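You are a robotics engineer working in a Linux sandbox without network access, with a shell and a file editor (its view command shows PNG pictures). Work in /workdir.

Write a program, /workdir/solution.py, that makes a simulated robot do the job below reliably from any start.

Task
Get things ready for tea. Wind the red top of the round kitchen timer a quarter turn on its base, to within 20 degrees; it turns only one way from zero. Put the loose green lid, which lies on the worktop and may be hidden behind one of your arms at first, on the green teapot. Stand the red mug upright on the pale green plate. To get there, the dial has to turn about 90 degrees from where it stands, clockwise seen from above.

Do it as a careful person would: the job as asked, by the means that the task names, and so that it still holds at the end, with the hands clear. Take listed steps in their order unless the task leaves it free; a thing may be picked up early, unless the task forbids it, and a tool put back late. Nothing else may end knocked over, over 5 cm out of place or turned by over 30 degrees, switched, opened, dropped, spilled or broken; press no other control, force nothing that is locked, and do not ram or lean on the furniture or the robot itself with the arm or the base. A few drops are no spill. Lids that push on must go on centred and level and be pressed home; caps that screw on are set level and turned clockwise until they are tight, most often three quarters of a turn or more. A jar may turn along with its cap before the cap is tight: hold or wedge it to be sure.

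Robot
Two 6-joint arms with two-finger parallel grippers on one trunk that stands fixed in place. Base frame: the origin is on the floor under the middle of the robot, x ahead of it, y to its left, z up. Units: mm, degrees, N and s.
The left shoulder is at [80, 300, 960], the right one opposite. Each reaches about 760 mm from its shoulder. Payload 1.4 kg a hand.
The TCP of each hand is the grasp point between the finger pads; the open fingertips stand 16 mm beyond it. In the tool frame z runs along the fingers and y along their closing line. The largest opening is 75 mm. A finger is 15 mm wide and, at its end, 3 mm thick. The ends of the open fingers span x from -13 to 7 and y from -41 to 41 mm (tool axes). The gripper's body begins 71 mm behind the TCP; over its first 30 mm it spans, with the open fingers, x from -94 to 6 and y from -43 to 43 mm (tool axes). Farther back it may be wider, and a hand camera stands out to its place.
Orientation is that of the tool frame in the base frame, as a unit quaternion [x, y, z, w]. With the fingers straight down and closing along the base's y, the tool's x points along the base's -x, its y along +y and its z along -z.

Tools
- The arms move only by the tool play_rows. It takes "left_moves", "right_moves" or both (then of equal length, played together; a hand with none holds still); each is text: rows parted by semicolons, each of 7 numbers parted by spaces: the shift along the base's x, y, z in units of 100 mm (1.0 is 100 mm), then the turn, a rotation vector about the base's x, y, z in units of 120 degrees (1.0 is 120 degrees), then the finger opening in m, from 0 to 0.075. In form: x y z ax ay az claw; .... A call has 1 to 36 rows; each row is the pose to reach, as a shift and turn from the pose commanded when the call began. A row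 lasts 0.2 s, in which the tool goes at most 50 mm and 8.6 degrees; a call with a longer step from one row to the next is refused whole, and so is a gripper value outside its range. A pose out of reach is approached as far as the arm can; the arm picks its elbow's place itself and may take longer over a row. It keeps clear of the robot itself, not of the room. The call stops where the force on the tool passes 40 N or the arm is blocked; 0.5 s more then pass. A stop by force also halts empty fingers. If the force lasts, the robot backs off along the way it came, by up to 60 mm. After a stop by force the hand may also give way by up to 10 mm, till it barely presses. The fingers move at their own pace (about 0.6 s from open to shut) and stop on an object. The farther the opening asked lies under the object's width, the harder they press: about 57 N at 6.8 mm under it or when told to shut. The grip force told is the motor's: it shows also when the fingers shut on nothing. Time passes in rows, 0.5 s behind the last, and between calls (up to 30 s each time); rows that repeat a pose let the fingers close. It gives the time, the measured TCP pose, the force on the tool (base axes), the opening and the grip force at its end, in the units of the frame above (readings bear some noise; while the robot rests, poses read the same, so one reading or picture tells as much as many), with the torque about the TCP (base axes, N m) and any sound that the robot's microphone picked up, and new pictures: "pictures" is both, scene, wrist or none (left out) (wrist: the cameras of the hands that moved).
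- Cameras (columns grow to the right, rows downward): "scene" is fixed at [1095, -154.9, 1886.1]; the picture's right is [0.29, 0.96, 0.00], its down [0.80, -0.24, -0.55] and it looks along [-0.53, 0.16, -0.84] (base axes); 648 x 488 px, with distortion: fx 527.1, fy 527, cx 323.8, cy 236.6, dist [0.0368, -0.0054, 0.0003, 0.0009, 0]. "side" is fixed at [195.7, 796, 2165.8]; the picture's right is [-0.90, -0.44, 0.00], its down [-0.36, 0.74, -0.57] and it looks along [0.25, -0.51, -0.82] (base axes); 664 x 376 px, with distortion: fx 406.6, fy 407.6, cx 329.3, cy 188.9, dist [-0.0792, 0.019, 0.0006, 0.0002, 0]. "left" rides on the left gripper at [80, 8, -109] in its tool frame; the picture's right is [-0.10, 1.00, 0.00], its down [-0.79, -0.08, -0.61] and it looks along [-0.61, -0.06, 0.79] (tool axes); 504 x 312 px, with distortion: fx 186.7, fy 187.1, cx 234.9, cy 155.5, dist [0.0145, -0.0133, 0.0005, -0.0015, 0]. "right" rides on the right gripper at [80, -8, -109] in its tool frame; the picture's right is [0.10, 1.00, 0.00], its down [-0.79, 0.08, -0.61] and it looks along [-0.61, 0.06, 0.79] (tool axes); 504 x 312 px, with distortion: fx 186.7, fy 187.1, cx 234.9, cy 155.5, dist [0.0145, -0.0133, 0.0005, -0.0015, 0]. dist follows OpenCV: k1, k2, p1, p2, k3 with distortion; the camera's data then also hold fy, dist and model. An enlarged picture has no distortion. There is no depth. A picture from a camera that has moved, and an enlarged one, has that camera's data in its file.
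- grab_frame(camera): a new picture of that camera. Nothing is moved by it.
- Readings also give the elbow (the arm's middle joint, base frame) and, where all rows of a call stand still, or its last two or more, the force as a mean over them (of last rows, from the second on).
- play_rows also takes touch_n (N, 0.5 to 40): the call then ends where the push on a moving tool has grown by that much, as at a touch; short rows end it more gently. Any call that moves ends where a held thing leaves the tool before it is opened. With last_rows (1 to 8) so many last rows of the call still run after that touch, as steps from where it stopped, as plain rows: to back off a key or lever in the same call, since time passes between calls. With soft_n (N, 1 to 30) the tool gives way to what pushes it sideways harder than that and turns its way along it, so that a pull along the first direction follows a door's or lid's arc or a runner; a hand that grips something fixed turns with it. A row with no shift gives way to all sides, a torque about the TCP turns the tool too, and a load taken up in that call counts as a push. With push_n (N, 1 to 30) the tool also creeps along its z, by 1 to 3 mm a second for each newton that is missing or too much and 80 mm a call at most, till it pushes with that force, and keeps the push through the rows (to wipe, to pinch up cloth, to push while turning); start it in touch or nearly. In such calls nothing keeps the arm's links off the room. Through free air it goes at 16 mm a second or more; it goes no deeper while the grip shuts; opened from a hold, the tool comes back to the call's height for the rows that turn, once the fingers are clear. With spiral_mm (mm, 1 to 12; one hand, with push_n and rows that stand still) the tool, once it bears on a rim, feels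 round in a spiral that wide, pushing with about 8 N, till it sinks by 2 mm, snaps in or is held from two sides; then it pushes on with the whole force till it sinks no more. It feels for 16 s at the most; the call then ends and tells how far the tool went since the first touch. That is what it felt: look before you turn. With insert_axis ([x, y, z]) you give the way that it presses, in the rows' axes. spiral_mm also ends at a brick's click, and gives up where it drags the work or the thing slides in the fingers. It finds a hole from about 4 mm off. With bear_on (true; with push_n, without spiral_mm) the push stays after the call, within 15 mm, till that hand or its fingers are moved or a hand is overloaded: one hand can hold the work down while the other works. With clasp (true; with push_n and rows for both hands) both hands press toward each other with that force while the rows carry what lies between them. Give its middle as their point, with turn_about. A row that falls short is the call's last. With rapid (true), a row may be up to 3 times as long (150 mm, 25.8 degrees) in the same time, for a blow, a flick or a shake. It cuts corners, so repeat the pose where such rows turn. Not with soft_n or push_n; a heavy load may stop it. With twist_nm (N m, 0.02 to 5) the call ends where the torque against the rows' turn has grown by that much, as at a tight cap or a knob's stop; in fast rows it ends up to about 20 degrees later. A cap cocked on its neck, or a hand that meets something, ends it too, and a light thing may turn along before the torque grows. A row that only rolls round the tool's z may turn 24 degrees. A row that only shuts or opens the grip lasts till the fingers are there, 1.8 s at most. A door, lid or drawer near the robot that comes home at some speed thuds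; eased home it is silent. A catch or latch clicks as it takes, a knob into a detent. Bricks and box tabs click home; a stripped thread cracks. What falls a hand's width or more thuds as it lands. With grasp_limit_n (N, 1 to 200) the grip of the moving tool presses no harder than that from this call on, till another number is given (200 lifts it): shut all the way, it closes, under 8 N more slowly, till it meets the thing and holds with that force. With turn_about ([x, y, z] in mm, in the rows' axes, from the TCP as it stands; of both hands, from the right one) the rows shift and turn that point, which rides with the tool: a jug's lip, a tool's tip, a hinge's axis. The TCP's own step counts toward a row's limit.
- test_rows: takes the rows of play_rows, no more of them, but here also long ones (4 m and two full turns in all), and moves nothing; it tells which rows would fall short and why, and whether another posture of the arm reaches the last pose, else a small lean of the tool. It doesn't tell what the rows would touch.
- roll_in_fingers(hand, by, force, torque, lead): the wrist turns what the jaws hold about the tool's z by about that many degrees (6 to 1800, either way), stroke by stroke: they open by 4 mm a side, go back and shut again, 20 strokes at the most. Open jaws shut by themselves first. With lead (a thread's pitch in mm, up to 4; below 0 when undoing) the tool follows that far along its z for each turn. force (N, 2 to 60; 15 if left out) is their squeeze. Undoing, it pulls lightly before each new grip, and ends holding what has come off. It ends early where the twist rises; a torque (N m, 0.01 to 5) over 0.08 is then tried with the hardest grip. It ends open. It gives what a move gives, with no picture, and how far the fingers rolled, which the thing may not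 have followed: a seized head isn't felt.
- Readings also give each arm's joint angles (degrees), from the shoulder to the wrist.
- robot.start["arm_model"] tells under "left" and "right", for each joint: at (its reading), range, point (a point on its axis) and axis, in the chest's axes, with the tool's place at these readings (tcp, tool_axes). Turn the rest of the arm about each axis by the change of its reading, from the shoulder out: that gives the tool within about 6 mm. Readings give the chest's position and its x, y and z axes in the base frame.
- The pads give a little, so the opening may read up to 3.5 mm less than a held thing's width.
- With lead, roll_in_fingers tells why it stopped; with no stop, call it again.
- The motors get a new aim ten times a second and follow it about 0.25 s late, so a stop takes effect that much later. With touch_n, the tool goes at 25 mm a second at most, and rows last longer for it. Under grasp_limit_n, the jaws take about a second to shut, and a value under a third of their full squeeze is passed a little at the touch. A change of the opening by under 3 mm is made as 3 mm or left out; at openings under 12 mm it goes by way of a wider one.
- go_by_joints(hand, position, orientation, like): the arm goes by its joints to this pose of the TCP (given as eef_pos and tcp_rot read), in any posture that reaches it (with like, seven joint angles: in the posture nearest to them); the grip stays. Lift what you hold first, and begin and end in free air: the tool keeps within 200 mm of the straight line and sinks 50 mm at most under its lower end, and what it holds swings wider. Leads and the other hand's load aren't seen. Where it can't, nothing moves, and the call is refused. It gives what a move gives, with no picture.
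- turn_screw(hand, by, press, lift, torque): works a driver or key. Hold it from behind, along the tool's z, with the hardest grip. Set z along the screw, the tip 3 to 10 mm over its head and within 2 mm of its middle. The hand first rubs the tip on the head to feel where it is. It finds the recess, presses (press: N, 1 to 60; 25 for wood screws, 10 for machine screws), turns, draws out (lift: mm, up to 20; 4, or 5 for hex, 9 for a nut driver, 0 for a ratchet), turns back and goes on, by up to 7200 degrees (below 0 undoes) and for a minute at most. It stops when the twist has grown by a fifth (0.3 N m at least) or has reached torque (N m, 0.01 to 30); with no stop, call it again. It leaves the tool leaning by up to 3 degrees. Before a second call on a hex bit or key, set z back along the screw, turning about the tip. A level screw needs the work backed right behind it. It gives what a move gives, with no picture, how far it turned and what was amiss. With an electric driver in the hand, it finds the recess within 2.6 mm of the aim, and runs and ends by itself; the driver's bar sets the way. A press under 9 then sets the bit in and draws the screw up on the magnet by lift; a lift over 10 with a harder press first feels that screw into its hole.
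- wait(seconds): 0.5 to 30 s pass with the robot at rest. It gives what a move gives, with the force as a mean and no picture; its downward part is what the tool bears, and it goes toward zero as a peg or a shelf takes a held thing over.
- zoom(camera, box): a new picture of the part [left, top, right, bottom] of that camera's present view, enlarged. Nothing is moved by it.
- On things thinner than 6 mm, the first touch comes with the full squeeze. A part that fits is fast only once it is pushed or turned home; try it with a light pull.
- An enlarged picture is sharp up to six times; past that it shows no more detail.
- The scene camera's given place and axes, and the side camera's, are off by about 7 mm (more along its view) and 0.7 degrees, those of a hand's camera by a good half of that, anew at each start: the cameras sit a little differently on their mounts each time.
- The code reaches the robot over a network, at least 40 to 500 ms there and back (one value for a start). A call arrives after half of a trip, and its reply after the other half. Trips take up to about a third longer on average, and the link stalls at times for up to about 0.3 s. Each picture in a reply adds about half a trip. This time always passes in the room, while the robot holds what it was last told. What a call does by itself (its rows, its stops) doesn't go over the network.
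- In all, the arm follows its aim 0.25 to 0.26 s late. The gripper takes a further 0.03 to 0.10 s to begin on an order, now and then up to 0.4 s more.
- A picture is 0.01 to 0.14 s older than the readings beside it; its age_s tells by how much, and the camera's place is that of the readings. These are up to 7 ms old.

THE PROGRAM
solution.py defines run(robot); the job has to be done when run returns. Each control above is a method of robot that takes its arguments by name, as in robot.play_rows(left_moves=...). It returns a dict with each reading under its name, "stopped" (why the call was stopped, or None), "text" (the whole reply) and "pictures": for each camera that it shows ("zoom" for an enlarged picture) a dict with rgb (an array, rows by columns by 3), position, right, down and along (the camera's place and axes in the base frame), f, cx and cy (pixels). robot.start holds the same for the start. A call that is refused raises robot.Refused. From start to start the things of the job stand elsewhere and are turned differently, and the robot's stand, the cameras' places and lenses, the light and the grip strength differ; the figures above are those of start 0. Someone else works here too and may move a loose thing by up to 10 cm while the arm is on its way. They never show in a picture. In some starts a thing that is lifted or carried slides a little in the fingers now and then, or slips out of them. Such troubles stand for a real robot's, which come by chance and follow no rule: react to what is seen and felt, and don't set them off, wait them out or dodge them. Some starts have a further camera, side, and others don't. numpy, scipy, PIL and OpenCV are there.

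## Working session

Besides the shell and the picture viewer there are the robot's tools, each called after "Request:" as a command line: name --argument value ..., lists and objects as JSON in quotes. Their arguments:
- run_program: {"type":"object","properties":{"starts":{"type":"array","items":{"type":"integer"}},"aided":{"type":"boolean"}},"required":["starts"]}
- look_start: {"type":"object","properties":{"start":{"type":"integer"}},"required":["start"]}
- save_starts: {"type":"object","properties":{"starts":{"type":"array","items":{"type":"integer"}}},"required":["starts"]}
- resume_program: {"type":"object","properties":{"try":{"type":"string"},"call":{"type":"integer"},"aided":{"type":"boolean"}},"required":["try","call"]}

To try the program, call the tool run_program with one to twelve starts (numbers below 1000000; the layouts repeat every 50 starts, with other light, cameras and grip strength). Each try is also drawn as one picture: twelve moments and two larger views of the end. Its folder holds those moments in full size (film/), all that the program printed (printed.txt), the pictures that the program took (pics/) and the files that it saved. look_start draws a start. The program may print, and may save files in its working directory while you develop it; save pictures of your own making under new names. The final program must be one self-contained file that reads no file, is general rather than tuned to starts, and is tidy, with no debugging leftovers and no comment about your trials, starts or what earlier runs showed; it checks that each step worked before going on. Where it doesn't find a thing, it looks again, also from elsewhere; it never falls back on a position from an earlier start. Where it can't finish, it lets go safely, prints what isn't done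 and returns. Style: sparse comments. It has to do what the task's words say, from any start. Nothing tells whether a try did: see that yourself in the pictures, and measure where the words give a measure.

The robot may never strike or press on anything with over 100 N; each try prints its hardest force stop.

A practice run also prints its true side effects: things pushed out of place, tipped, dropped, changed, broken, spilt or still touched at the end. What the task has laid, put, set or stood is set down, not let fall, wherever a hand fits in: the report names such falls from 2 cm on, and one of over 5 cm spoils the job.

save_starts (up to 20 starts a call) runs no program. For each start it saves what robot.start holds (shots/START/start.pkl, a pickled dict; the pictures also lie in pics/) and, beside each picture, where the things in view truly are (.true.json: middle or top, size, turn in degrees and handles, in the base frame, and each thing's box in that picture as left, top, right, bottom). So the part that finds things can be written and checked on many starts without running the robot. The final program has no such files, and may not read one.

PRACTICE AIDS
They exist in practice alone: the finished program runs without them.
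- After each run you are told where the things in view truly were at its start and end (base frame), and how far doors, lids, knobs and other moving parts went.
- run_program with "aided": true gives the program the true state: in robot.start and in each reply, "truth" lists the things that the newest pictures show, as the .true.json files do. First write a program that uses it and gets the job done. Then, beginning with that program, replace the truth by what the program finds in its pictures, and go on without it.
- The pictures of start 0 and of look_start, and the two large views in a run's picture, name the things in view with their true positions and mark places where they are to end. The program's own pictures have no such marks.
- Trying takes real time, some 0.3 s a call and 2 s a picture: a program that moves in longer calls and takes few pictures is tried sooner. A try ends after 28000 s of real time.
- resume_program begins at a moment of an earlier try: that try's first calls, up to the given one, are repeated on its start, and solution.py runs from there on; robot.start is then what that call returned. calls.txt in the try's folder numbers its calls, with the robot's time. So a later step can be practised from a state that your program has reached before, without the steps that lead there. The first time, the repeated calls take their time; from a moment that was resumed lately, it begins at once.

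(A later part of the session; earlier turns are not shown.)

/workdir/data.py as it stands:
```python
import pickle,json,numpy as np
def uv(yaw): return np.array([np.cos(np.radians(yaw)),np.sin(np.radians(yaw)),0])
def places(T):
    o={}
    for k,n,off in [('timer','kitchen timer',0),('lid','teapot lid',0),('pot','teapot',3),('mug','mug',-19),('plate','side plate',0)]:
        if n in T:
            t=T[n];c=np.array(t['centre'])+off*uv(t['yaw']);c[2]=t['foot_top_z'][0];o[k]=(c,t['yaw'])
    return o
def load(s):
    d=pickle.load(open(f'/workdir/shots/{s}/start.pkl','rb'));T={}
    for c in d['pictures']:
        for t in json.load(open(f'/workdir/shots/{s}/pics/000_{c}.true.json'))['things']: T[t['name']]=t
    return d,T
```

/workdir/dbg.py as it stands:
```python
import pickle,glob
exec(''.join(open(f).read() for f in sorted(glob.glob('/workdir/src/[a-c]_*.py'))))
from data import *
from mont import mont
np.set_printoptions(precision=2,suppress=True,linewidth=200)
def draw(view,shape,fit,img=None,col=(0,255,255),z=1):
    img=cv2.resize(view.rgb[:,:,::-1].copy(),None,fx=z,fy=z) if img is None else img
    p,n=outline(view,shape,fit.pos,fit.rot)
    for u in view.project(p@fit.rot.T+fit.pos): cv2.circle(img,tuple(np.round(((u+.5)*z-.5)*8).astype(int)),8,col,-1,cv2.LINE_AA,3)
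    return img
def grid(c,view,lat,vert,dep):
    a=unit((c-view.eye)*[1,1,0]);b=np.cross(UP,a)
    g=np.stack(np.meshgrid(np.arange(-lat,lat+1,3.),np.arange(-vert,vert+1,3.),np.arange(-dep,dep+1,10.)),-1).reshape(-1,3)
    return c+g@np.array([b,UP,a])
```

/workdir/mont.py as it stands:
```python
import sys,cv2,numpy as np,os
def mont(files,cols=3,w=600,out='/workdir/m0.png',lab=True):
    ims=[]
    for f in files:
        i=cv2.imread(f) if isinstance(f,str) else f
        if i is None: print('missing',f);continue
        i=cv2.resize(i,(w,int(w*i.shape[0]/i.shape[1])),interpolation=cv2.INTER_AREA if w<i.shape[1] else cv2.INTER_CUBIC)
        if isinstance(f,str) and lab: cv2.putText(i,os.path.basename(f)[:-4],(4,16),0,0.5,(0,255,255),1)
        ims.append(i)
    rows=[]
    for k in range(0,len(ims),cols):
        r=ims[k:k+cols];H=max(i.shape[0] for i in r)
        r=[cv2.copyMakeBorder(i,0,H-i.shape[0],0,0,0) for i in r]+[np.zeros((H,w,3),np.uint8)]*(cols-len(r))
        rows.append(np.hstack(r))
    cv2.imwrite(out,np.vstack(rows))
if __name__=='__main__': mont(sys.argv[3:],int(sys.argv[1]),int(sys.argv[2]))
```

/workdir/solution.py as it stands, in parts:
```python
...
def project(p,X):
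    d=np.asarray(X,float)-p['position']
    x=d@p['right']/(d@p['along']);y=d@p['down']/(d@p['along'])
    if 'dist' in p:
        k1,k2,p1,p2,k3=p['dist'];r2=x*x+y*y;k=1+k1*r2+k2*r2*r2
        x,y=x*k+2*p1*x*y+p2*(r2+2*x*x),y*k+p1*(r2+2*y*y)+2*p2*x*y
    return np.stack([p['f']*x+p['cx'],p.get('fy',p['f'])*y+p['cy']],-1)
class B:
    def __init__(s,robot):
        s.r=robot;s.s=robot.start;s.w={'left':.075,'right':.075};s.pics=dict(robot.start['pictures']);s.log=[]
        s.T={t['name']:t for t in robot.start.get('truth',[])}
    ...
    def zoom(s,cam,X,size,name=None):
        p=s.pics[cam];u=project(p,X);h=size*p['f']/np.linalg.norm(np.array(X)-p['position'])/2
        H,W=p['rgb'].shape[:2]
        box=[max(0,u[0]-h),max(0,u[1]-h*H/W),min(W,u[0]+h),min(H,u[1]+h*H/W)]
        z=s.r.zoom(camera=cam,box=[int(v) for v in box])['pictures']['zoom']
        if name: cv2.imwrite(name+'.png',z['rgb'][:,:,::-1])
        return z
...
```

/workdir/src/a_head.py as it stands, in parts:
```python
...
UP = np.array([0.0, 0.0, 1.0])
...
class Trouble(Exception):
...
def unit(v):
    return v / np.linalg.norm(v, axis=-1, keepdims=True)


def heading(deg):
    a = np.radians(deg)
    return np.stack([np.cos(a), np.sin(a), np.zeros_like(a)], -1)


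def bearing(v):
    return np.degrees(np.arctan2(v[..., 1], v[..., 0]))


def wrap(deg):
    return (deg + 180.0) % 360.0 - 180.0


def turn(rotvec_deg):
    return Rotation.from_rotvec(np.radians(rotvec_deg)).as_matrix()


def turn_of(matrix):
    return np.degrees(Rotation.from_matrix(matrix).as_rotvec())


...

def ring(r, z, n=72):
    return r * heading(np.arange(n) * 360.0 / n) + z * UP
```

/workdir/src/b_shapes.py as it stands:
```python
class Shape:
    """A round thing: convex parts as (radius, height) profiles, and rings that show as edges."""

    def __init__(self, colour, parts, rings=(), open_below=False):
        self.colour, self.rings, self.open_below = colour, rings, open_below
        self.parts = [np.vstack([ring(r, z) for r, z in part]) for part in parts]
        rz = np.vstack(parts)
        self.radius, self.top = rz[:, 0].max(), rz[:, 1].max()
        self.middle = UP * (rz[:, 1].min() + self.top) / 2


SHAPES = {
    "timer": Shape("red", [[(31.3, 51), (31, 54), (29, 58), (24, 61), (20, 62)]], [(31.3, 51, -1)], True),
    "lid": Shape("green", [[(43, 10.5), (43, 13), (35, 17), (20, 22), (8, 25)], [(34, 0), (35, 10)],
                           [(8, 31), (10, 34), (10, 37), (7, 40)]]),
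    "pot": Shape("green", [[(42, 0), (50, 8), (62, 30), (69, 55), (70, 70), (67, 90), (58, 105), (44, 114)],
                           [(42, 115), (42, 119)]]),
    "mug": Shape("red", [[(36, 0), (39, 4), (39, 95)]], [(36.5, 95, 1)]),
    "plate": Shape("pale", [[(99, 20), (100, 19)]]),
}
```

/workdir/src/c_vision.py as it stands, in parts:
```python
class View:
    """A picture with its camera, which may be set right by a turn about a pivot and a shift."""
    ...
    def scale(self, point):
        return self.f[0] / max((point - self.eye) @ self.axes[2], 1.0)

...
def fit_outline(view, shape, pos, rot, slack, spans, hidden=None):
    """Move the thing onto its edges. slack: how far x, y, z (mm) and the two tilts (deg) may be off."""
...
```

View /workdir/m0.png

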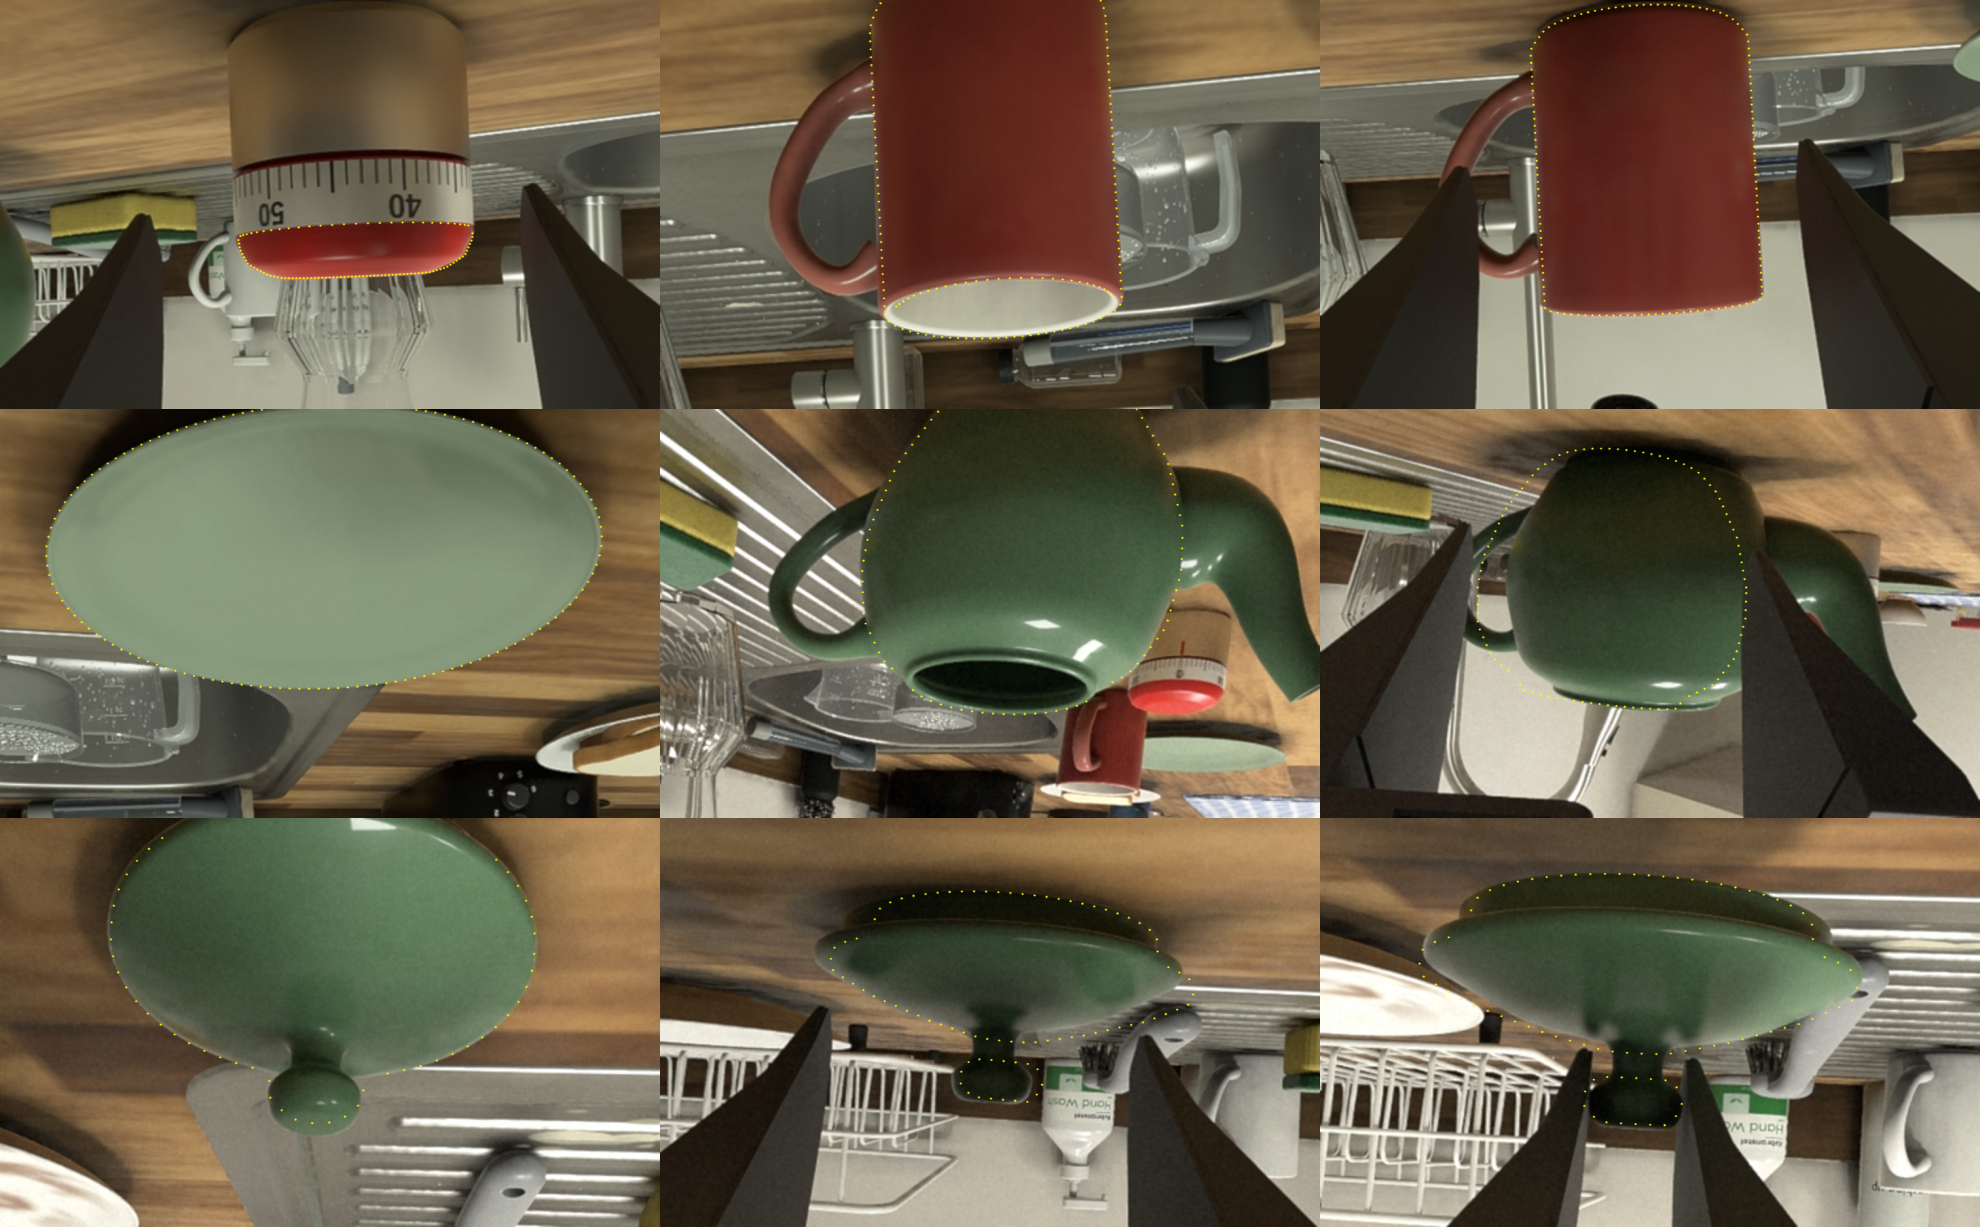

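```bash
cd /workdir && cat > src/d_arm.py <<'E'


JOINTS = [0, 1, 3, 4, 5, 6]
STIFFNESS = np.radians([80.0, 80.0, 80.0, 10.0, 10.0, 10.0])  # N m per degree
FRICTION_LAG = np.array([0.17, 0.52, 0.45, 0.45, 0.30, 0.24])
OPEN = 75.0


def hand_rot(yaw, pitch):
    """Fingers toward yaw, raised by pitch from straight down, closing on a level line."""
    yaw, pitch = np.broadcast_arrays(np.asarray(yaw, float), np.asarray(pitch, float))
    return turn(yaw[..., None] * UP) @ turn(pitch[..., None] * [0, -1, 0]) @ np.diag([-1.0, 1.0, -1.0])


def hand_points(opening):
    """Points on the fingers, the body and the camera, in the tool frame."""
    half = opening / 2
    finger = [(7, half + 3, 16), (-13, half + 3, 16), (6, half + 9, -8), (-35, half + 6, -8), (6, half + 18, -32),
              (-58, half + 8, -32), (5, half + 27, -57), (-90, half + 10, -68)]
    body = [(x, y, z) for x in (8, -44, -94) for y in (15, 43) for z in (-72, -101)] + [(-8, 20, -140), (-44, 38, -140)]
    camera = [(x, 22, z) for x in (66, 96) for z in (-94, -128)] + [(30, 15, -105), (50, 15, -110)]
    points = np.array(finger + body + camera, float)
    return np.vstack([points, points * [1, -1, 1]])


class Arm:
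    """One arm. Its aims lead the wanted joint angles by the friction's lag and the load's give."""

    def __init__(self, robot, side):
        self.robot, self.side = robot, side
        model, chest = robot.start["arm_model"][side], np.array(robot.start["chest position"])
        axes = np.array(robot.start["chest axes"]).T
        self.at, self.limits = np.array(model["at"])[JOINTS], np.array(model["range"])[JOINTS]
        self.points = np.array(model["point"])[JOINTS] @ axes.T + chest
        self.axes = unit(np.array(model["axis"])[JOINTS] @ axes.T)
        self.tcp = axes @ model["tcp"] + chest
        self.tool = Rotation.from_matrix(axes @ np.array(model["tool_axes"]).T).as_matrix()
        self.opening = OPEN
        self.read(robot.start)
        self.aim, self.bias, self.lag = self.q.copy(), np.zeros(6), FRICTION_LAG.copy()

    def read(self, reply):
        self.pos = np.array(reply[self.side + "_eef_pos"], float)
        self.rot = Rotation.from_quat(reply[self.side + "_tcp_rot"]).as_matrix()
        self.width = reply[self.side + "_gripper_width"]
        self.force = np.array(reply[self.side + "_force"], float)
        self.q = self.solve(self.pos, self.rot, np.array(reply[self.side + "_joint angles"])[JOINTS])[0][0]

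    def forward(self, q):
        """Tool positions, orientations and Jacobians (joint by motion) for rows of joint angles."""
        q = np.atleast_2d(q)
        rot, shift, points, axes = np.tile(np.eye(3), (len(q), 1, 1)), 0.0, [], []
        for j in range(6):
            points.append(rot @ self.points[j] + shift)
            axes.append(rot @ self.axes[j])
            rot = rot @ turn(np.outer(q[:, j] - self.at[j], self.axes[j]))
            shift = points[-1] - rot @ self.points[j]
        pos, points, axes = rot @ self.tcp + shift, np.stack(points, 1), np.stack(axes, 1)
        return pos, rot @ self.tool, np.concatenate([np.cross(axes, pos[:, None] - points), axes], 2)

    def solve(self, pos, rot, seed=None):
        """Joint angles for rows of poses, and how far each stays from the joints' limits."""
        pos, rot = np.reshape(pos, (-1, 3)), np.reshape(rot, (-1, 3, 3))
        q = np.tile([0.0, 30.0, 90.0, 20.0, 90.0, 0.0] if seed is None else seed, (max(len(pos), len(rot)), 1))
        if seed is None:
            q[:, 0] = bearing(self.tcp - self.points[0]) + self.at[0] - bearing(pos - self.points[0])
        weights = np.array([1, 1, 1, 200, 200, 200.0])
        for _ in range(20):
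            p, r, jac = self.forward(q)
            error = np.hstack([pos - p, np.radians(turn_of(rot @ r.swapaxes(1, 2)))]) * weights
            if np.abs(error).max() < 0.02:
                break
            jac = jac * weights
            step = np.degrees(np.linalg.solve(jac @ jac.swapaxes(1, 2) + 25 * np.eye(6), jac @ error[..., None]))[..., 0]
            q = q + step * np.minimum(1.0, 25.0 / (np.abs(step).max(1, keepdims=True) + 1e-9))
        return q, np.where(np.abs(error).max(1) < 0.5, self.margin(q), -90.0)

    def margin(self, q):
        return np.minimum(q - self.limits[:, 0], self.limits[:, 1] - q).min(-1)

    def give(self, q, down, twist=0.0):
        """How far the joints' aims must lead for the tool to press down (N) and twist (N m)."""
        jac = self.forward(q)[2]
        return (-np.reshape(down, (-1, 1)) * jac[..., 2] / 1000 + np.reshape(twist, (-1, 1)) * jac[..., 5]) / STIFFNESS

    def line(self, pos, rot, step=35.0, start=None):
        """Joint rows for a straight move that sets out and arrives gently."""
        start = self.q if start is None else start
        (p,), (r,), _ = self.forward(start)
        swing = turn_of(rot @ r.T)
        share = ease(max(np.linalg.norm(pos - p) / step, np.linalg.norm(swing) / 6.0))
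        q, margin = self.solve(p + share * (pos - p), turn(share * swing) @ r, start)
        if margin.min() < 0:
            raise Trouble("a pose is out of reach")
        return q

    def sweep(self, start, end):
        """Joint rows for a move by the joints."""
        p, r, _ = self.forward(start + np.linspace(0, 1, 9)[:, None] * (end - start))
        shift = np.linalg.norm(np.diff(p, axis=0), axis=1).max()
        swing = np.linalg.norm(turn_of(r[1:] @ r[:-1].swapaxes(1, 2)), axis=1).max()
        return start + ease(8 * max(shift / 42.0, swing / 7.0)) * (end - start)

    def play(self, path, lead=0.0, free=True, **options):
        """Follow rows of joint angles; lead is added to their aims."""
        path = np.atleast_2d(path)
        side, sides = np.clip((self.aim - self.bias - self.q) / self.lag, -1, 1), []
        for change in np.diff(np.vstack([self.q, path]), axis=0):
            side = np.clip(side + change / 0.1, -1, 1)
            sides.append(side)
        aims = path + self.bias + self.lag * np.array(sides) + lead
        reply = self.send(aims, **options)
        return reply

    def send(self, aims, **options):
        aims = np.clip(np.vstack([self.aim, aims]), self.limits[:, 0] + 0.5, self.limits[:, 1] - 0.5)
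        p, r, _ = self.forward(aims)
        parts = np.ceil(np.maximum(np.linalg.norm(np.diff(p, axis=0), axis=1) / 48.0,
                                   np.linalg.norm(turn_of(r[1:] @ r[:-1].swapaxes(1, 2)), axis=1) / 8.2) + 1e-9)
        aims = np.vstack([np.linspace(a, b, int(n) + 1)[1:] for a, b, n in zip(aims, aims[1:], parts)])
        for first in range(0, len(aims), 36):
            p, r, _ = self.forward(np.vstack([self.aim, aims[first:first + 36]]))
            rows = np.c_[(p[1:] - p[0]) / 100, turn_of(r[1:] @ r[0].T) / 120, np.full(len(p) - 1, self.opening / 1000)]
            text = ";".join(" ".join(f"{v:.6f}" for v in row) for row in rows)
            reply = self.robot.play_rows(**{self.side + "_moves": text}, **options)
            self.read(reply)
            self.aim = aims[first:first + 36][-1]
            if reply["stopped"] or any("out of reach" in key for key in reply):
                self.aim = self.q + self.bias
                break
        return reply
E
python3 - <<'E'
s=open('/workdir/src/a_head.py').read()
s=s.replace('''def ring(''','''def ease(steps):
    """Shares of a way of so many full steps, with shorter ones at both ends."""
    count = int(np.ceil(steps + 1.5))
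    speed = np.minimum(np.minimum(np.arange(count) + 1.0, (count - np.arange(count)) * 0.8 - 0.3), 2.0)
    return (np.cumsum(speed) / speed.sum())[:, None]


def ring(''')
open('/workdir/src/a_head.py','w').write(s)
s=open('/workdir/dbg.py').read().replace('[a-c]_','[a-y]_')
s+='''
class FakeRobot:
    def __init__(s,d): s.start=d
'''
open('/workdir/dbg.py','w').write(s)
E
cat > t5.py <<'E'
from dbg import *
import time
d,T=load(0);A=Arm(FakeRobot(d),'left')
print(A.q,A.pos,[ease(k).ravel() for k in (0.1,1,3)])
for z in (945,1085):
  for r in (450,550,600,650,700):
    ps=np.arange(0,80,2.);t=time.time()
    q,m=A.solve(np.array([60+r,300,z]),hand_rot(0,ps))
    k=np.argmax(m>0);print(z,r,ps[k],q[k],ps[np.argmax(m>8)],ps[np.argmax(m>15)],A.give(q[k+3],10,-.05),time.time()-t)
for s in range(40):
    d,T=load(s);print(s,d['chest position'],np.round(d['chest axes'][0],3),d['left_eef_pos'],d['right_eef_pos']) if s in (0,1,2,3,16) else 0
E
python3 t5.py
```

```text
[-0.14 26.73 92.44 61.86 89.89 -0.37] [393.5 300.8 889.5] [array([0.67, 1.  ]), array([0.36, 0.82, 1.  ]), array([0.15, 0.44, 0.74, 0.93, 1.  ])]
945 450 6.0 [-0.   50.59 39.22 84.18 90.   -0.  ] 8.0 12.0 [[ 0.04  3.08  1.84  0.39 -0.06 -0.28]] 0.008210897445678711
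945 550 26.0 [-0.   59.27 24.74 69.98 90.   -0.  ] 26.0 26.0 [[ 0.04  3.8   2.44  5.16 -0.15 -0.24]] 0.005192279815673828
945 600 36.0 [-0.   66.61 13.78 63.51 90.   -0.  ] 36.0 38.0 [[ 0.04  4.15  2.72  7.34 -0.19 -0.21]] 0.005156755447387695
945 650 48.0 [-0.   63.37 26.62 42.   90.   -0.  ] 48.0 48.0 [[ 0.04  4.51  3.01  9.66 -0.23 -0.17]] 0.005101203918457031
945 700 60.0 [-0.   69.03 23.61 27.35 90.   -0.  ] 60.0 60.0 [[ 0.04  4.87  3.25 11.55 -0.26 -0.11]] 0.005117177963256836
1085 450 26.0 [ 0.   38.38 27.99 87.63 90.   -0.  ] 30.0 32.0 [[ 0.04  3.08  2.25  5.16 -0.15 -0.24]] 0.005110025405883789
1085 550 44.0 [-0.   44.48 25.6  65.92 90.   -0.  ] 44.0 44.0 [[ 0.04  3.8   2.81  8.92 -0.22 -0.18]] 0.0051348209381103516
1085 600 54.0 [-0.   45.26 31.15 49.58 90.   -0.  ] 54.0 54.0 [[ 0.04  4.15  3.08 10.66 -0.25 -0.14]] 0.005113124847412109
1085 650 64.0 [-0.   49.75 30.86 35.39 90.   -0.  ] 64.0 64.0 [[ 0.04  4.51  3.28 12.07 -0.27 -0.1 ]] 0.005086660385131836Traceback (most recent call last):
  File "/workdir/t5.py", line 9, in <module>
    k=np.argmax(m>0);print(z,r,ps[k],q[k],ps[np.argmax(m>8)],ps[np.argmax(m>15)],A.give(q[k+3],10,-.05),time.time()-t)
                                                                                        ~^^^^^
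IndexError: index 40 is out of bounds for axis 0 with size 40
```

```bash
cd /workdir && python3 - <<'E'
s=open('/workdir/src/d_arm.py').read()
s=s.replace('''        return np.minimum(q - self.limits[:, 0], self.limits[:, 1] - q).min(-1)
''','''        return np.minimum(q - self.limits[:, 0], self.limits[:, 1] - q).min(-1)

    def ease_of(self, pos, rot):
        """Joint angles for poses, and the degrees they leave to the limits and a stretched elbow."""
        q, margin = self.solve(pos, rot)
        return q, np.minimum(margin, 0.5 * (q[:, 2] - 14.0))
''').replace("def ease_of","def reach")
open('/workdir/src/d_arm.py','w').write(s)
E
cat > src/e_plan.py <<'E'


# Upright cylinders that enclose each thing: offset toward its handle, radius and top.
BULK = {
    "timer": [(0, 32, 62)],
    "lid": [(0, 43, 20), (0, 11, 40)],
    "pot": [(0, 70, 103), (0, 48, 119), (78, 9, 104), (95, 10, 104), (113, 11, 94),
            (-80, 22, 80), (-100, 16, 104), (-119, 12, 121)],
    "mug": [(0, 39, 95), (50, 9, 88), (68, 9, 82)],
    "plate": [(0, 100, 20)],
}
KNOB, RIM, MUG_WALL = 36.0, 109.0, 37.0


class Thing:
    def __init__(self, pos, yaw=None):
        self.pos, self.yaw = pos, yaw


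def obstacles(things, without=()):
    rows = [(0.0, 0.0, 0.0, 0.0)]
    for name, thing in things.items():
        for offset, radius, top in BULK[name] if name not in without else ():
            if thing.yaw is None:
                rows.append((*thing.pos[:2], radius + abs(offset), thing.pos[2] + top))
            else:
                rows.append((*(thing.pos + offset * heading(thing.yaw))[:2], radius, thing.pos[2] + top))
    return np.array(rows)


def clearance(pos, rot, points, cylinders, floor=True):
    """The least gap between points that ride with the tool and the cylinders, for rows of poses."""
    at = points @ np.reshape(rot, (-1, 3, 3)).swapaxes(1, 2) + np.reshape(pos, (-1, 1, 3))
    aside = np.linalg.norm(at[:, :, None, :2] - cylinders[:, :2], axis=-1) - cylinders[:, 2]
    above = at[:, :, None, 2] - cylinders[:, 3]
    gap = np.where((aside > 0) & (above > 0), np.hypot(aside, above), np.maximum(aside, above)).min((1, 2))
    return np.minimum(gap, at[..., 2].min(1) - WORKTOP) if floor else gap


def choices(arm, place, pitches, spread=75):
    yaws = bearing(place - arm.points[0]) + np.arange(spread, -spread - 1, -5.0)
    pitch, yaw = np.meshgrid(pitches, yaws, indexing="ij")
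    return yaw, pitch, hand_rot(yaw.ravel(), pitch.ravel())


def shortfall(value, wanted, least):
    """A cost that begins where value falls under wanted, and forbids less than least."""
    return np.where(value < least, np.inf, (np.maximum(wanted - value, 0.0) / (wanted - least)) ** 2)


def dial_grip(pitch):
    """Height of the TCP over the timer's foot at which the pads just clear its base."""
    return 38.5 + 7.0 / np.sin(np.radians(pitch))


def plan_stroke(arms, things, wanted):
    """Arm, pitch, first yaw and size of the best clockwise stroke on the dial."""
    place, best = things["timer"].pos, (np.inf, None)
    cylinders, points = obstacles(things, ["timer"]), hand_points(OPEN)
    for arm in arms:
        yaw, pitch, rot = choices(arm, place, np.arange(34.0, 59, 4), 90)
        pos = place + dial_grip(pitch.ravel())[:, None] * UP
        q, margin = arm.reach(pos, rot)
        margin = np.minimum(margin, arm.margin(q + arm.give(q, np.full(len(q), 10.0))))
        margin = np.minimum(margin, arm.reach(pos + 35 * UP, rot)[1] + 3)
        cost = shortfall(margin, 8, 2) + 3 * shortfall(clearance(pos, rot, points, cylinders), 26, 10)
        cost = cost.reshape(yaw.shape) + ((pitch - 46) / 20) ** 2
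        for steps in range(3, max(int(np.ceil(wanted / 5)), 3) + 1):
            windows = np.lib.stride_tricks.sliding_window_view(cost, steps + 1, axis=1)
            total = windows.max(2) + 0.3 * windows.mean(2) + 0.8 * np.ceil(wanted / (5 * steps))
            i, j = np.unravel_index(total.argmin(), total.shape)
            if total[i, j] < best[0]:
                best = (total[i, j], (arm, pitch[i, j], yaw[i, j], wanted / np.ceil(wanted / (5 * steps))))
    if best[1] is None:
        raise Trouble("no hand can get at the timer")
    return best


def best_pair(first, second):
    """Cost and indices (pitch, first yaw, second yaw) of the cheapest two poses of one pitch."""
    total = first.min(1) + second.min(1)
    i = total.argmin()
    return total[i], i, first[i].argmin(), second[i].argmin()


def pose_costs(arm, place, tcp_of, rise, pitches, points, cylinders):
    yaw, pitch, rot = choices(arm, place, pitches)
    pos = tcp_of(yaw.ravel())
    margin = np.minimum(arm.reach(pos, rot)[1], arm.reach(pos + rise * UP, rot)[1] + 2)
    cost = shortfall(margin, 8, 2) + 3 * shortfall(clearance(pos, rot, points, cylinders), 22, 6)
    return yaw, cost.reshape(yaw.shape) + (wrap(yaw - bearing(place - arm.points[0])) / 70) ** 2


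def plan_lid(arms, things):
    """Arm, pitch, and the yaws for taking the lid and for putting it on."""
    lid, pot, best = things["lid"].pos, things["pot"].pos, (np.inf, None)
    pitches, points = np.arange(36.0, 67, 2), hand_points(40.0)[2:]
    for arm in arms:
        yaw1, take = pose_costs(arm, lid, lambda y: lid + KNOB * UP, 60, pitches, points, obstacles(things, ["lid"]))
        yaw2, put = pose_costs(arm, pot, lambda y: pot + (RIM + KNOB) * UP, 35, pitches, points, obstacles(things, ["lid"]))
        cost, i, j, k = best_pair(take + ((pitches[:, None] - 44) / 14) ** 2, put)
        if cost < best[0]:
            best = (cost, (arm, pitches[i], yaw1[i, j], yaw2[i, k]))
    if best[1] is None:
        raise Trouble("no hand can take the lid to the teapot")
    return best


def pinch_offset(yaw, side):
    """From the mug's foot to the TCP that pinches its rim, on the left (1) or right (-1)."""
    return MUG_WALL * heading(yaw + 90.0 * side) + 86.0 * UP


def plan_mug(arms, things):
    """Arm, pitch, side of the rim, and the yaws for taking the mug and for setting it down."""
    mug, plate, best = things["mug"], things["plate"].pos, (np.inf, None)
    pitches, points, cylinders = np.arange(24.0, 61, 3), hand_points(36.0), obstacles(things, ["mug"])
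    for arm in arms:
        for side in (1, -1):
            yaw1, take = pose_costs(arm, mug.pos, lambda y: mug.pos + pinch_offset(y, side), 55, pitches, points, cylinders)
            yaw2, put = pose_costs(arm, plate, lambda y: plate + pinch_offset(y, side) + 5 * UP, 45, pitches, points, cylinders)
            if mug.yaw is not None:
                take = take + 2 * shortfall(np.abs(wrap(yaw1 + 90 * side - mug.yaw)), 100, 50)
            cost, i, j, k = best_pair(take + ((pitches[:, None] - 28) / 14) ** 2, put)
            if cost < best[0]:
                best = (cost, (arm, pitches[i], side, yaw1[i, j], yaw2[i, k]))
    if best[1] is None:
        raise Trouble("no hand can take the mug to the plate")
    return best
E
cat > t5.py <<'E'
from dbg import *
import time
for s in range(40):
    d,T=load(s);arms=[Arm(FakeRobot(d),h) for h in ('left','right')]
    th={k:Thing(p,y) for k,(p,y) in places(T).items()}
    out=[];t=time.time()
    for f in (lambda:plan_stroke(arms,th,100),lambda:plan_lid(arms,th),lambda:plan_mug(arms,th)):
        try: c,p=f();out.append('%.1f %s '%(c,p[0].side[0])+' '.join('%4.0f'%v for v in p[1:]))
        except (Trouble,KeyError) as e: out.append(str(e))
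    print(s,' | '.join(out),'%.1f'%(time.time()-t))
E
python3 t5.py
```

```text
0 0.8 l   46   26  100 | 1.8 r   48   -8   14 | 2.7 l   51    1   -5   14 0.9
1 1.6 r   46   42   50 | 1.8 r   48  -21    6 | 0.0 l   27    1  -22   14 0.8
2 0.8 l   46   53  100 | 4.1 r   56   -5   20 | 2.1 l   48   -1  -24   18 0.8
3 0.9 l   50   16  100 | 1.8 r   48  -15   10 | 2.3 l   48    1    6   14 0.8
4 5.0 l   54   11   20 | 1.8 r   48  -11   15 | 0.1 l   33   -1  -13   13 0.8
5 1.7 l   50   23   50 | 1.8 r   48   -7   16 | 0.1 l   30    1    1   11 0.8
6 0.8 l   46   56  100 | 1.8 r   50  -11   13 | 1.0 l   42   -1  -15   16 0.8
7 6.3 l   58   30   20 | 1.8 r   48  -10   12 | 0.6 l   39    1  -11   18 0.8
8 2.5 l   54    1   50 | no hand can take the lid to the teapot | 1.5 l   45    1   -9   20 0.8
9 0.8 l   46   28  100 | 1.8 r   48  -12    9 | 0.6 l   39   -1  -17   13 0.8
10 0.8 l   46   32  100 | 1.8 r   48   -8   13 | 0.9 l   39   -1  -31   16 0.8
11 2.8 l   54  -12   33 | 1.8 r   48   -9   13 | 0.3 l   36   -1  -11   19 0.8
12 1.6 l   46   26   50 | 1.8 r   48  -10   14 | 0.0 l   30    1   -9   21 0.8
13 1.0 l   46   40  100 | 1.8 r   50   -2   20 | 0.3 l   33    1   13   20 0.8
14 0.8 l   46   43  100 | 1.8 r   48  -10   15 | 2.0 l   48    1    2   17 0.8
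15 3.4 l   54   10   25 | 1.8 r   48   -9   13 | 0.3 l   33   -1  -17   -5 0.8
16 1.6 l   46   -7   50 | 1.8 r   48  -19    8 | 0.0 l   27    1  -16   11 0.7
17 0.8 l   46   41  100 | no hand can take the lid to the teapot | 2.9 l   51   -1  -25   12 0.8
18 0.8 l   46   19  100 | 1.8 r   48   -9   12 | 0.7 l   39    1    3   23 0.8
19 0.8 r   46   82  100 | 1.8 r   48   -9   11 | 0.0 l   30   -1  -19   10 0.9
20 2.1 l   54   -5   50 | 1.8 r   48   -7   13 | 1.6 l   45   -1  -27   11 0.9
21 2.3 l   54   44   50 | 2.0 r   52   -3   20 | 1.5 l   45   -1    5   12 0.9
22 0.8 l   46   49  100 | 1.8 r   48   -4   19 | 0.3 l   36   -1  -11   23 0.9
23 2.1 l   50  -13   50 | 2.0 r   52   -3   17 | 1.5 l   45    1    2   19 0.9
24 2.5 l   50   18   33 | 1.8 r   48   -4   16 | 0.6 l   39   -1   -7   26 0.9
25 0.8 l   46   32  100 | 1.8 r   48   -7   13 | 1.5 l   45    1   -5   12 0.9
26 2.6 r   54   53   33 | 1.8 r   48   -9   13 | 0.6 l   39    1  -10   23 0.9
27 0.8 l   46   42  100 | 4.1 r   56   -9   13 | 4.7 l   57   -1  -52   14 0.9
28 0.8 l   46   39  100 | 1.8 r   48   -7   15 | 1.3 l   42   -1  -30   -0 0.9
29 2.6 l   54    3   33 | 1.8 r   48   -8   15 | 0.6 l   39    1  -12   19 0.9
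30 1.6 l   46   46   50 | 1.8 r   48   -7   15 | 0.6 l   39    1   -9   24 0.9
31 0.8 l   46   42  100 | 2.8 r   54   -5   18 | 3.1 l   51   -1  -26   21 0.9
32 2.9 l   54    6   33 | 1.8 r   48   -9   14 | 0.7 l   39    1  -12   26 0.9
33 0.8 l   46   25  100 | 1.8 r   48  -14   10 | 3.5 l   54   -1  -13   12 0.9
34 0.8 l   46   40  100 | 1.8 r   48   -9   13 | 2.0 l   48   -1  -13   11 0.9
35 0.8 l   46   56  100 | 1.8 r   50   -2   18 | 3.6 l   54   -1  -32   16 0.9
36 1.8 r   54   56   50 | 3.3 r   54   -7   11 | 2.0 l   48   -1  -19   16 0.9
37 1.6 l   46   23   50 | 1.8 r   48   -4   15 | 0.3 l   36    1   -6   20 0.9
38 1.9 l   50   35   50 | 2.0 r   52  -13    9 | 1.0 l   42    1   -7   15 0.9
39 1.0 l   50   21  100 | 1.8 r   48   -8   13 | 0.3 l   36   -1   -7   14 0.9
```

```bash
cd /workdir && df -h . | tail -1 && python3 - <<'E'
s=open('src/b_shapes.py').read()
i=s.index('    "lid"');j=s.index('    "mug"')
s=s[:i]+'''    "lid": Shape("green", [[(42, 10), (43, 11.3), (42, 12.8), (34, 16), (22, 19.7), (8, 22.3)], [(36, 0), (37, 1), (37, 10)],
                           [(5, 22), (5, 31)], [(5, 30.5), (8.5, 33), (9.5, 36), (8.3, 38.7), (5, 40)]]),
    "pot": Shape("green", [[(46, 0), (54, 8), (63, 27), (69, 50), (70, 65), (69, 82), (64, 98), (56, 108), (44, 115)],
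                           [(43, 115), (43, 118), (41, 119)]], [(37.5, 118, 1)]),
'''+s[j:]
open('src/b_shapes.py','w').write(s)
E
cat > t4.py <<'E'
from dbg import *
log={n:(p,s,T) for n,p,s,T in pickle.load(open('runs/011_start0/log.pkl','rb'))}
ims=[];fits={}
for n,k,off in [('w_pot0','pot',[-8,10,-25]),('w_pot','pot',[8,8,-12]),('w_lid0','lid',[8,-3,-10]),('w_lid3','lid',[8,-2,-7])]:
    p,s,T=log[n];v=View(p);c=places(T)[k][0];sh=SHAPES[k]
    if n=='w_lid3': c=np.array([659,-387,931.])
    f=fit_outline(v,sh,c+off,np.eye(3),[20,20,20,5,5],[6,4,3,2,2,1.5])
    print(n,'fit',f.pos-c,turn_of(f.rot),'%.2f'%f.support,np.sqrt(np.diag(f.cov)))
    ims.append(draw(v,sh,f,z=2));fits[n]=(k,p,f.pos,f.rot)
mont(ims,2,990)
E
python3 t4.py
```

```text
/dev/vda        252G  1.8G   80G   3% /
w_pot0 fit [-13.73   6.53 -27.47] [-1.21  6.23  0.  ] 0.56 [0.95 2.06 0.78 0.43 0.45]
w_pot fit [ 12.5   13.79 -12.99] [-0.16  1.46  0.  ] 0.51 [0.82 0.73 0.57 1.24 1.1 ]
w_lid0 fit [ 7.09 -3.56 -8.57] [-1.06  3.76  0.  ] 0.68 [1.48 0.39 1.16 0.85 1.77]
w_lid3 fit [10.52 -2.09 -6.4 ] [-0.77  4.7   0.  ] 0.62 [2.29 0.55 0.55 0.78 1.6 ]
```

View /workdir/m0.png

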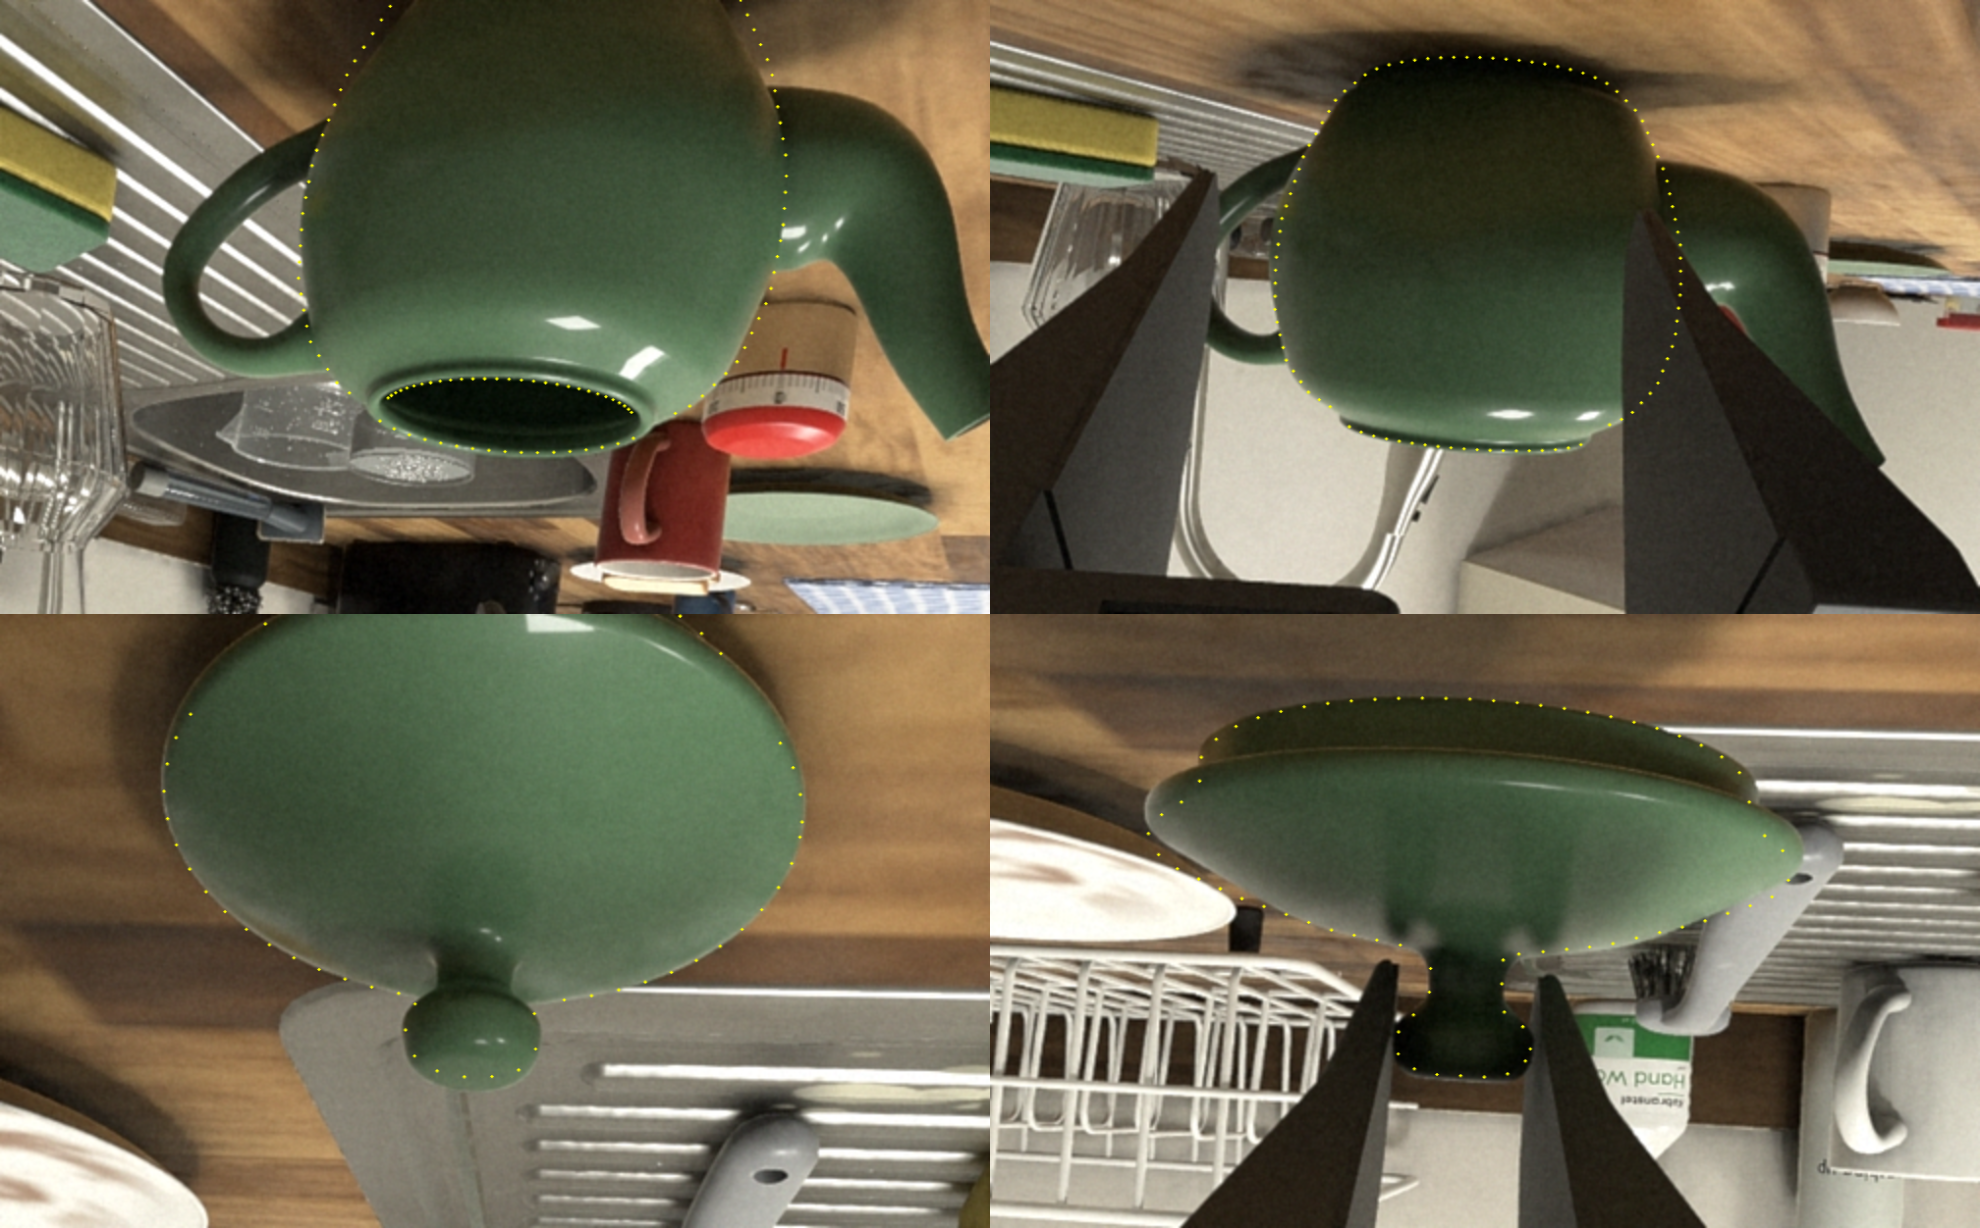

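```bash
cd /workdir && cat > dev_shim.py <<'E'


import pickle, time
np.set_printoptions(precision=2, suppress=True, linewidth=200)
class Logged:
    def __init__(s, robot):
        s.r = robot; s.start = robot.start; s.Refused = robot.Refused; s.log = [('start', {}, robot.start, '')]; s.tag = ''
        s.T = {t['name']: t for t in robot.start.get('truth', [])}
    def __getattr__(s, name):
        def call(**k):
            r = getattr(s.r, name)(**k); s.log.append((name, k, r, s.tag))
            for t in r.get('truth', []): s.T[t['name']] = t
            return r
        return call
    def save(s): pickle.dump(s.log, open('log.pkl', 'wb'))
def true_things(T):
    o = {}
    for k, n, off in [('timer', 'kitchen timer', 0), ('lid', 'teapot lid', 0), ('pot', 'teapot', 3), ('mug', 'mug', -19), ('plate', 'side plate', 0)]:
        if n in T:
            t = T[n]; c = np.array(t['centre']) + off * heading(t['yaw']); c[2] = t['foot_top_z'][0]; o[k] = Thing(c, t['yaw'])
    return o
_run = run
def run(robot):
    r = Logged(robot)
    try: _run(r)
    finally: r.save()
E
cat > exp7.py <<'E'

def raised(arm, q, level=1075.0):
    up = q - np.outer(np.arange(0, 30.0), [0, 1, 0, 0, 0, 0])
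    p, r, _ = arm.forward(up)
    low = (hand_points(OPEN) @ r.swapaxes(1, 2) + p[:, None])[..., 2].min(1)
    return up[np.argmax(low >= level)]
def travel(arm, goal):
    way = [arm.q, raised(arm, arm.q), raised(arm, goal), goal]
    return go(arm, np.vstack([arm.sweep(a, b) for a, b in zip(way, way[1:]) if np.abs(a - b).max() > .01]))
REC = []
def go(arm, path):
    q0 = arm.q
    r = arm.play(path)
    p = arm.forward(path[-1])[0][0]
    REC.append((arm.side, q0, path, arm.aim.copy(), arm.q.copy(), arm.force))
    print(arm.side, len(path), p, 'err', arm.pos - p, arm.q - path[-1], r['stopped'], r['clock'])
def zoom_at(robot, cam, pic, name, pos, margin, square=False):
    v = View(pic); pts = np.vstack(SHAPES[name].parts + [ring(SHAPES[name].radius * .7, 0)]) + pos
    px = v.project(pts); m = margin * v.scale(pos)
    lo = np.clip(px.min(0) - m, 0, v.size - 10); hi = np.clip(px.max(0) + m, 10, v.size)
    robot.tag = name
    z = robot.zoom(camera=cam, box=[int(a) for a in (*lo, *hi)])['pictures']['zoom']
    print(cam, name, (hi - lo).astype(int), z['rgb'].shape, z['f'])
def wrist_pic(arm, start):
    pic = dict(start['pictures'][arm.side]); p0 = np.array(start[arm.side + '_eef_pos']); r0 = Rotation.from_quat(start[arm.side + '_tcp_rot']).as_matrix()
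    R = arm.rot @ r0.T
    pic['position'] = arm.pos + R @ (pic['position'] - p0)
    for k in ('right', 'down', 'along'): pic[k] = R @ pic[k]
    return pic
def run(robot):
    L, Rr = arms = [Arm(robot, h) for h in ('left', 'right')]
    for A in arms:
        go(A, A.line(A.pos + [-30, 0, 90], A.rot))
        go(A, A.line(np.array([np.clip(A.pos[0], 300, 370), A.points[0][1], 1110]), hand_rot(0, 55)))
        robot.tag = 'fingers'; robot.zoom(camera=A.side, box=[150, 110, 325, 215])
    park = [A.q for A in arms]
    sc = robot.grab_frame(camera='scene')['pictures']['scene']
    th = true_things(robot.T)
    for k, t in th.items(): zoom_at(robot, 'scene', sc, k, t.pos, 30 if k in ('timer', 'lid', 'plate') else 65)
    cyl = obstacles(th)
    rng = np.random.default_rng(int(th['mug'].pos[0]))
    for A, q0, names in [(L, park[0], ['plate', 'mug', 'timer']), (Rr, park[1], ['timer', 'pot', 'lid'])]:
        for k in names:
            c = th[k].pos; top = SHAPES[k].top; n = 0
            for _ in range(300):
                yaw = bearing(c - A.points[0]) + rng.uniform(-45, 45); pitch = rng.uniform(36, 58)
                up, back = [(top + 70, 0), (top + 45, 20), (top - 5, SHAPES[k].radius + 50)][n]
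                if k == 'plate': up, back = [(130, 30), (120, 60), (100, 90)][n]
                if k == 'lid' and n == 2: up = 55
                pos = c + up * UP - back * heading(yaw); rot = hand_rot(yaw, pitch)
                q, m = A.reach(pos, rot)
                if m[0] < 4 or clearance(pos, rot, hand_points(OPEN), cyl)[0] < 24: continue
                travel(A, q[0]); zoom_at(robot, A.side, wrist_pic(A, robot.start), k, c, 30); n += 1
                if n == 2:
                    for j in range(2):
                        try: go(A, A.line(pos + [0, 0, 3] + rng.uniform(-5, 5, 3), rot))
                        except Trouble: pass
                if n == 3: break
        travel(A, q0)
    pickle.dump(REC, open('rec.pkl', 'wb'))
E
cat src/[a-e]_*.py exp7.py dev_shim.py > solution.py; python3 -c "import solution"
```

```text
(no output)
```

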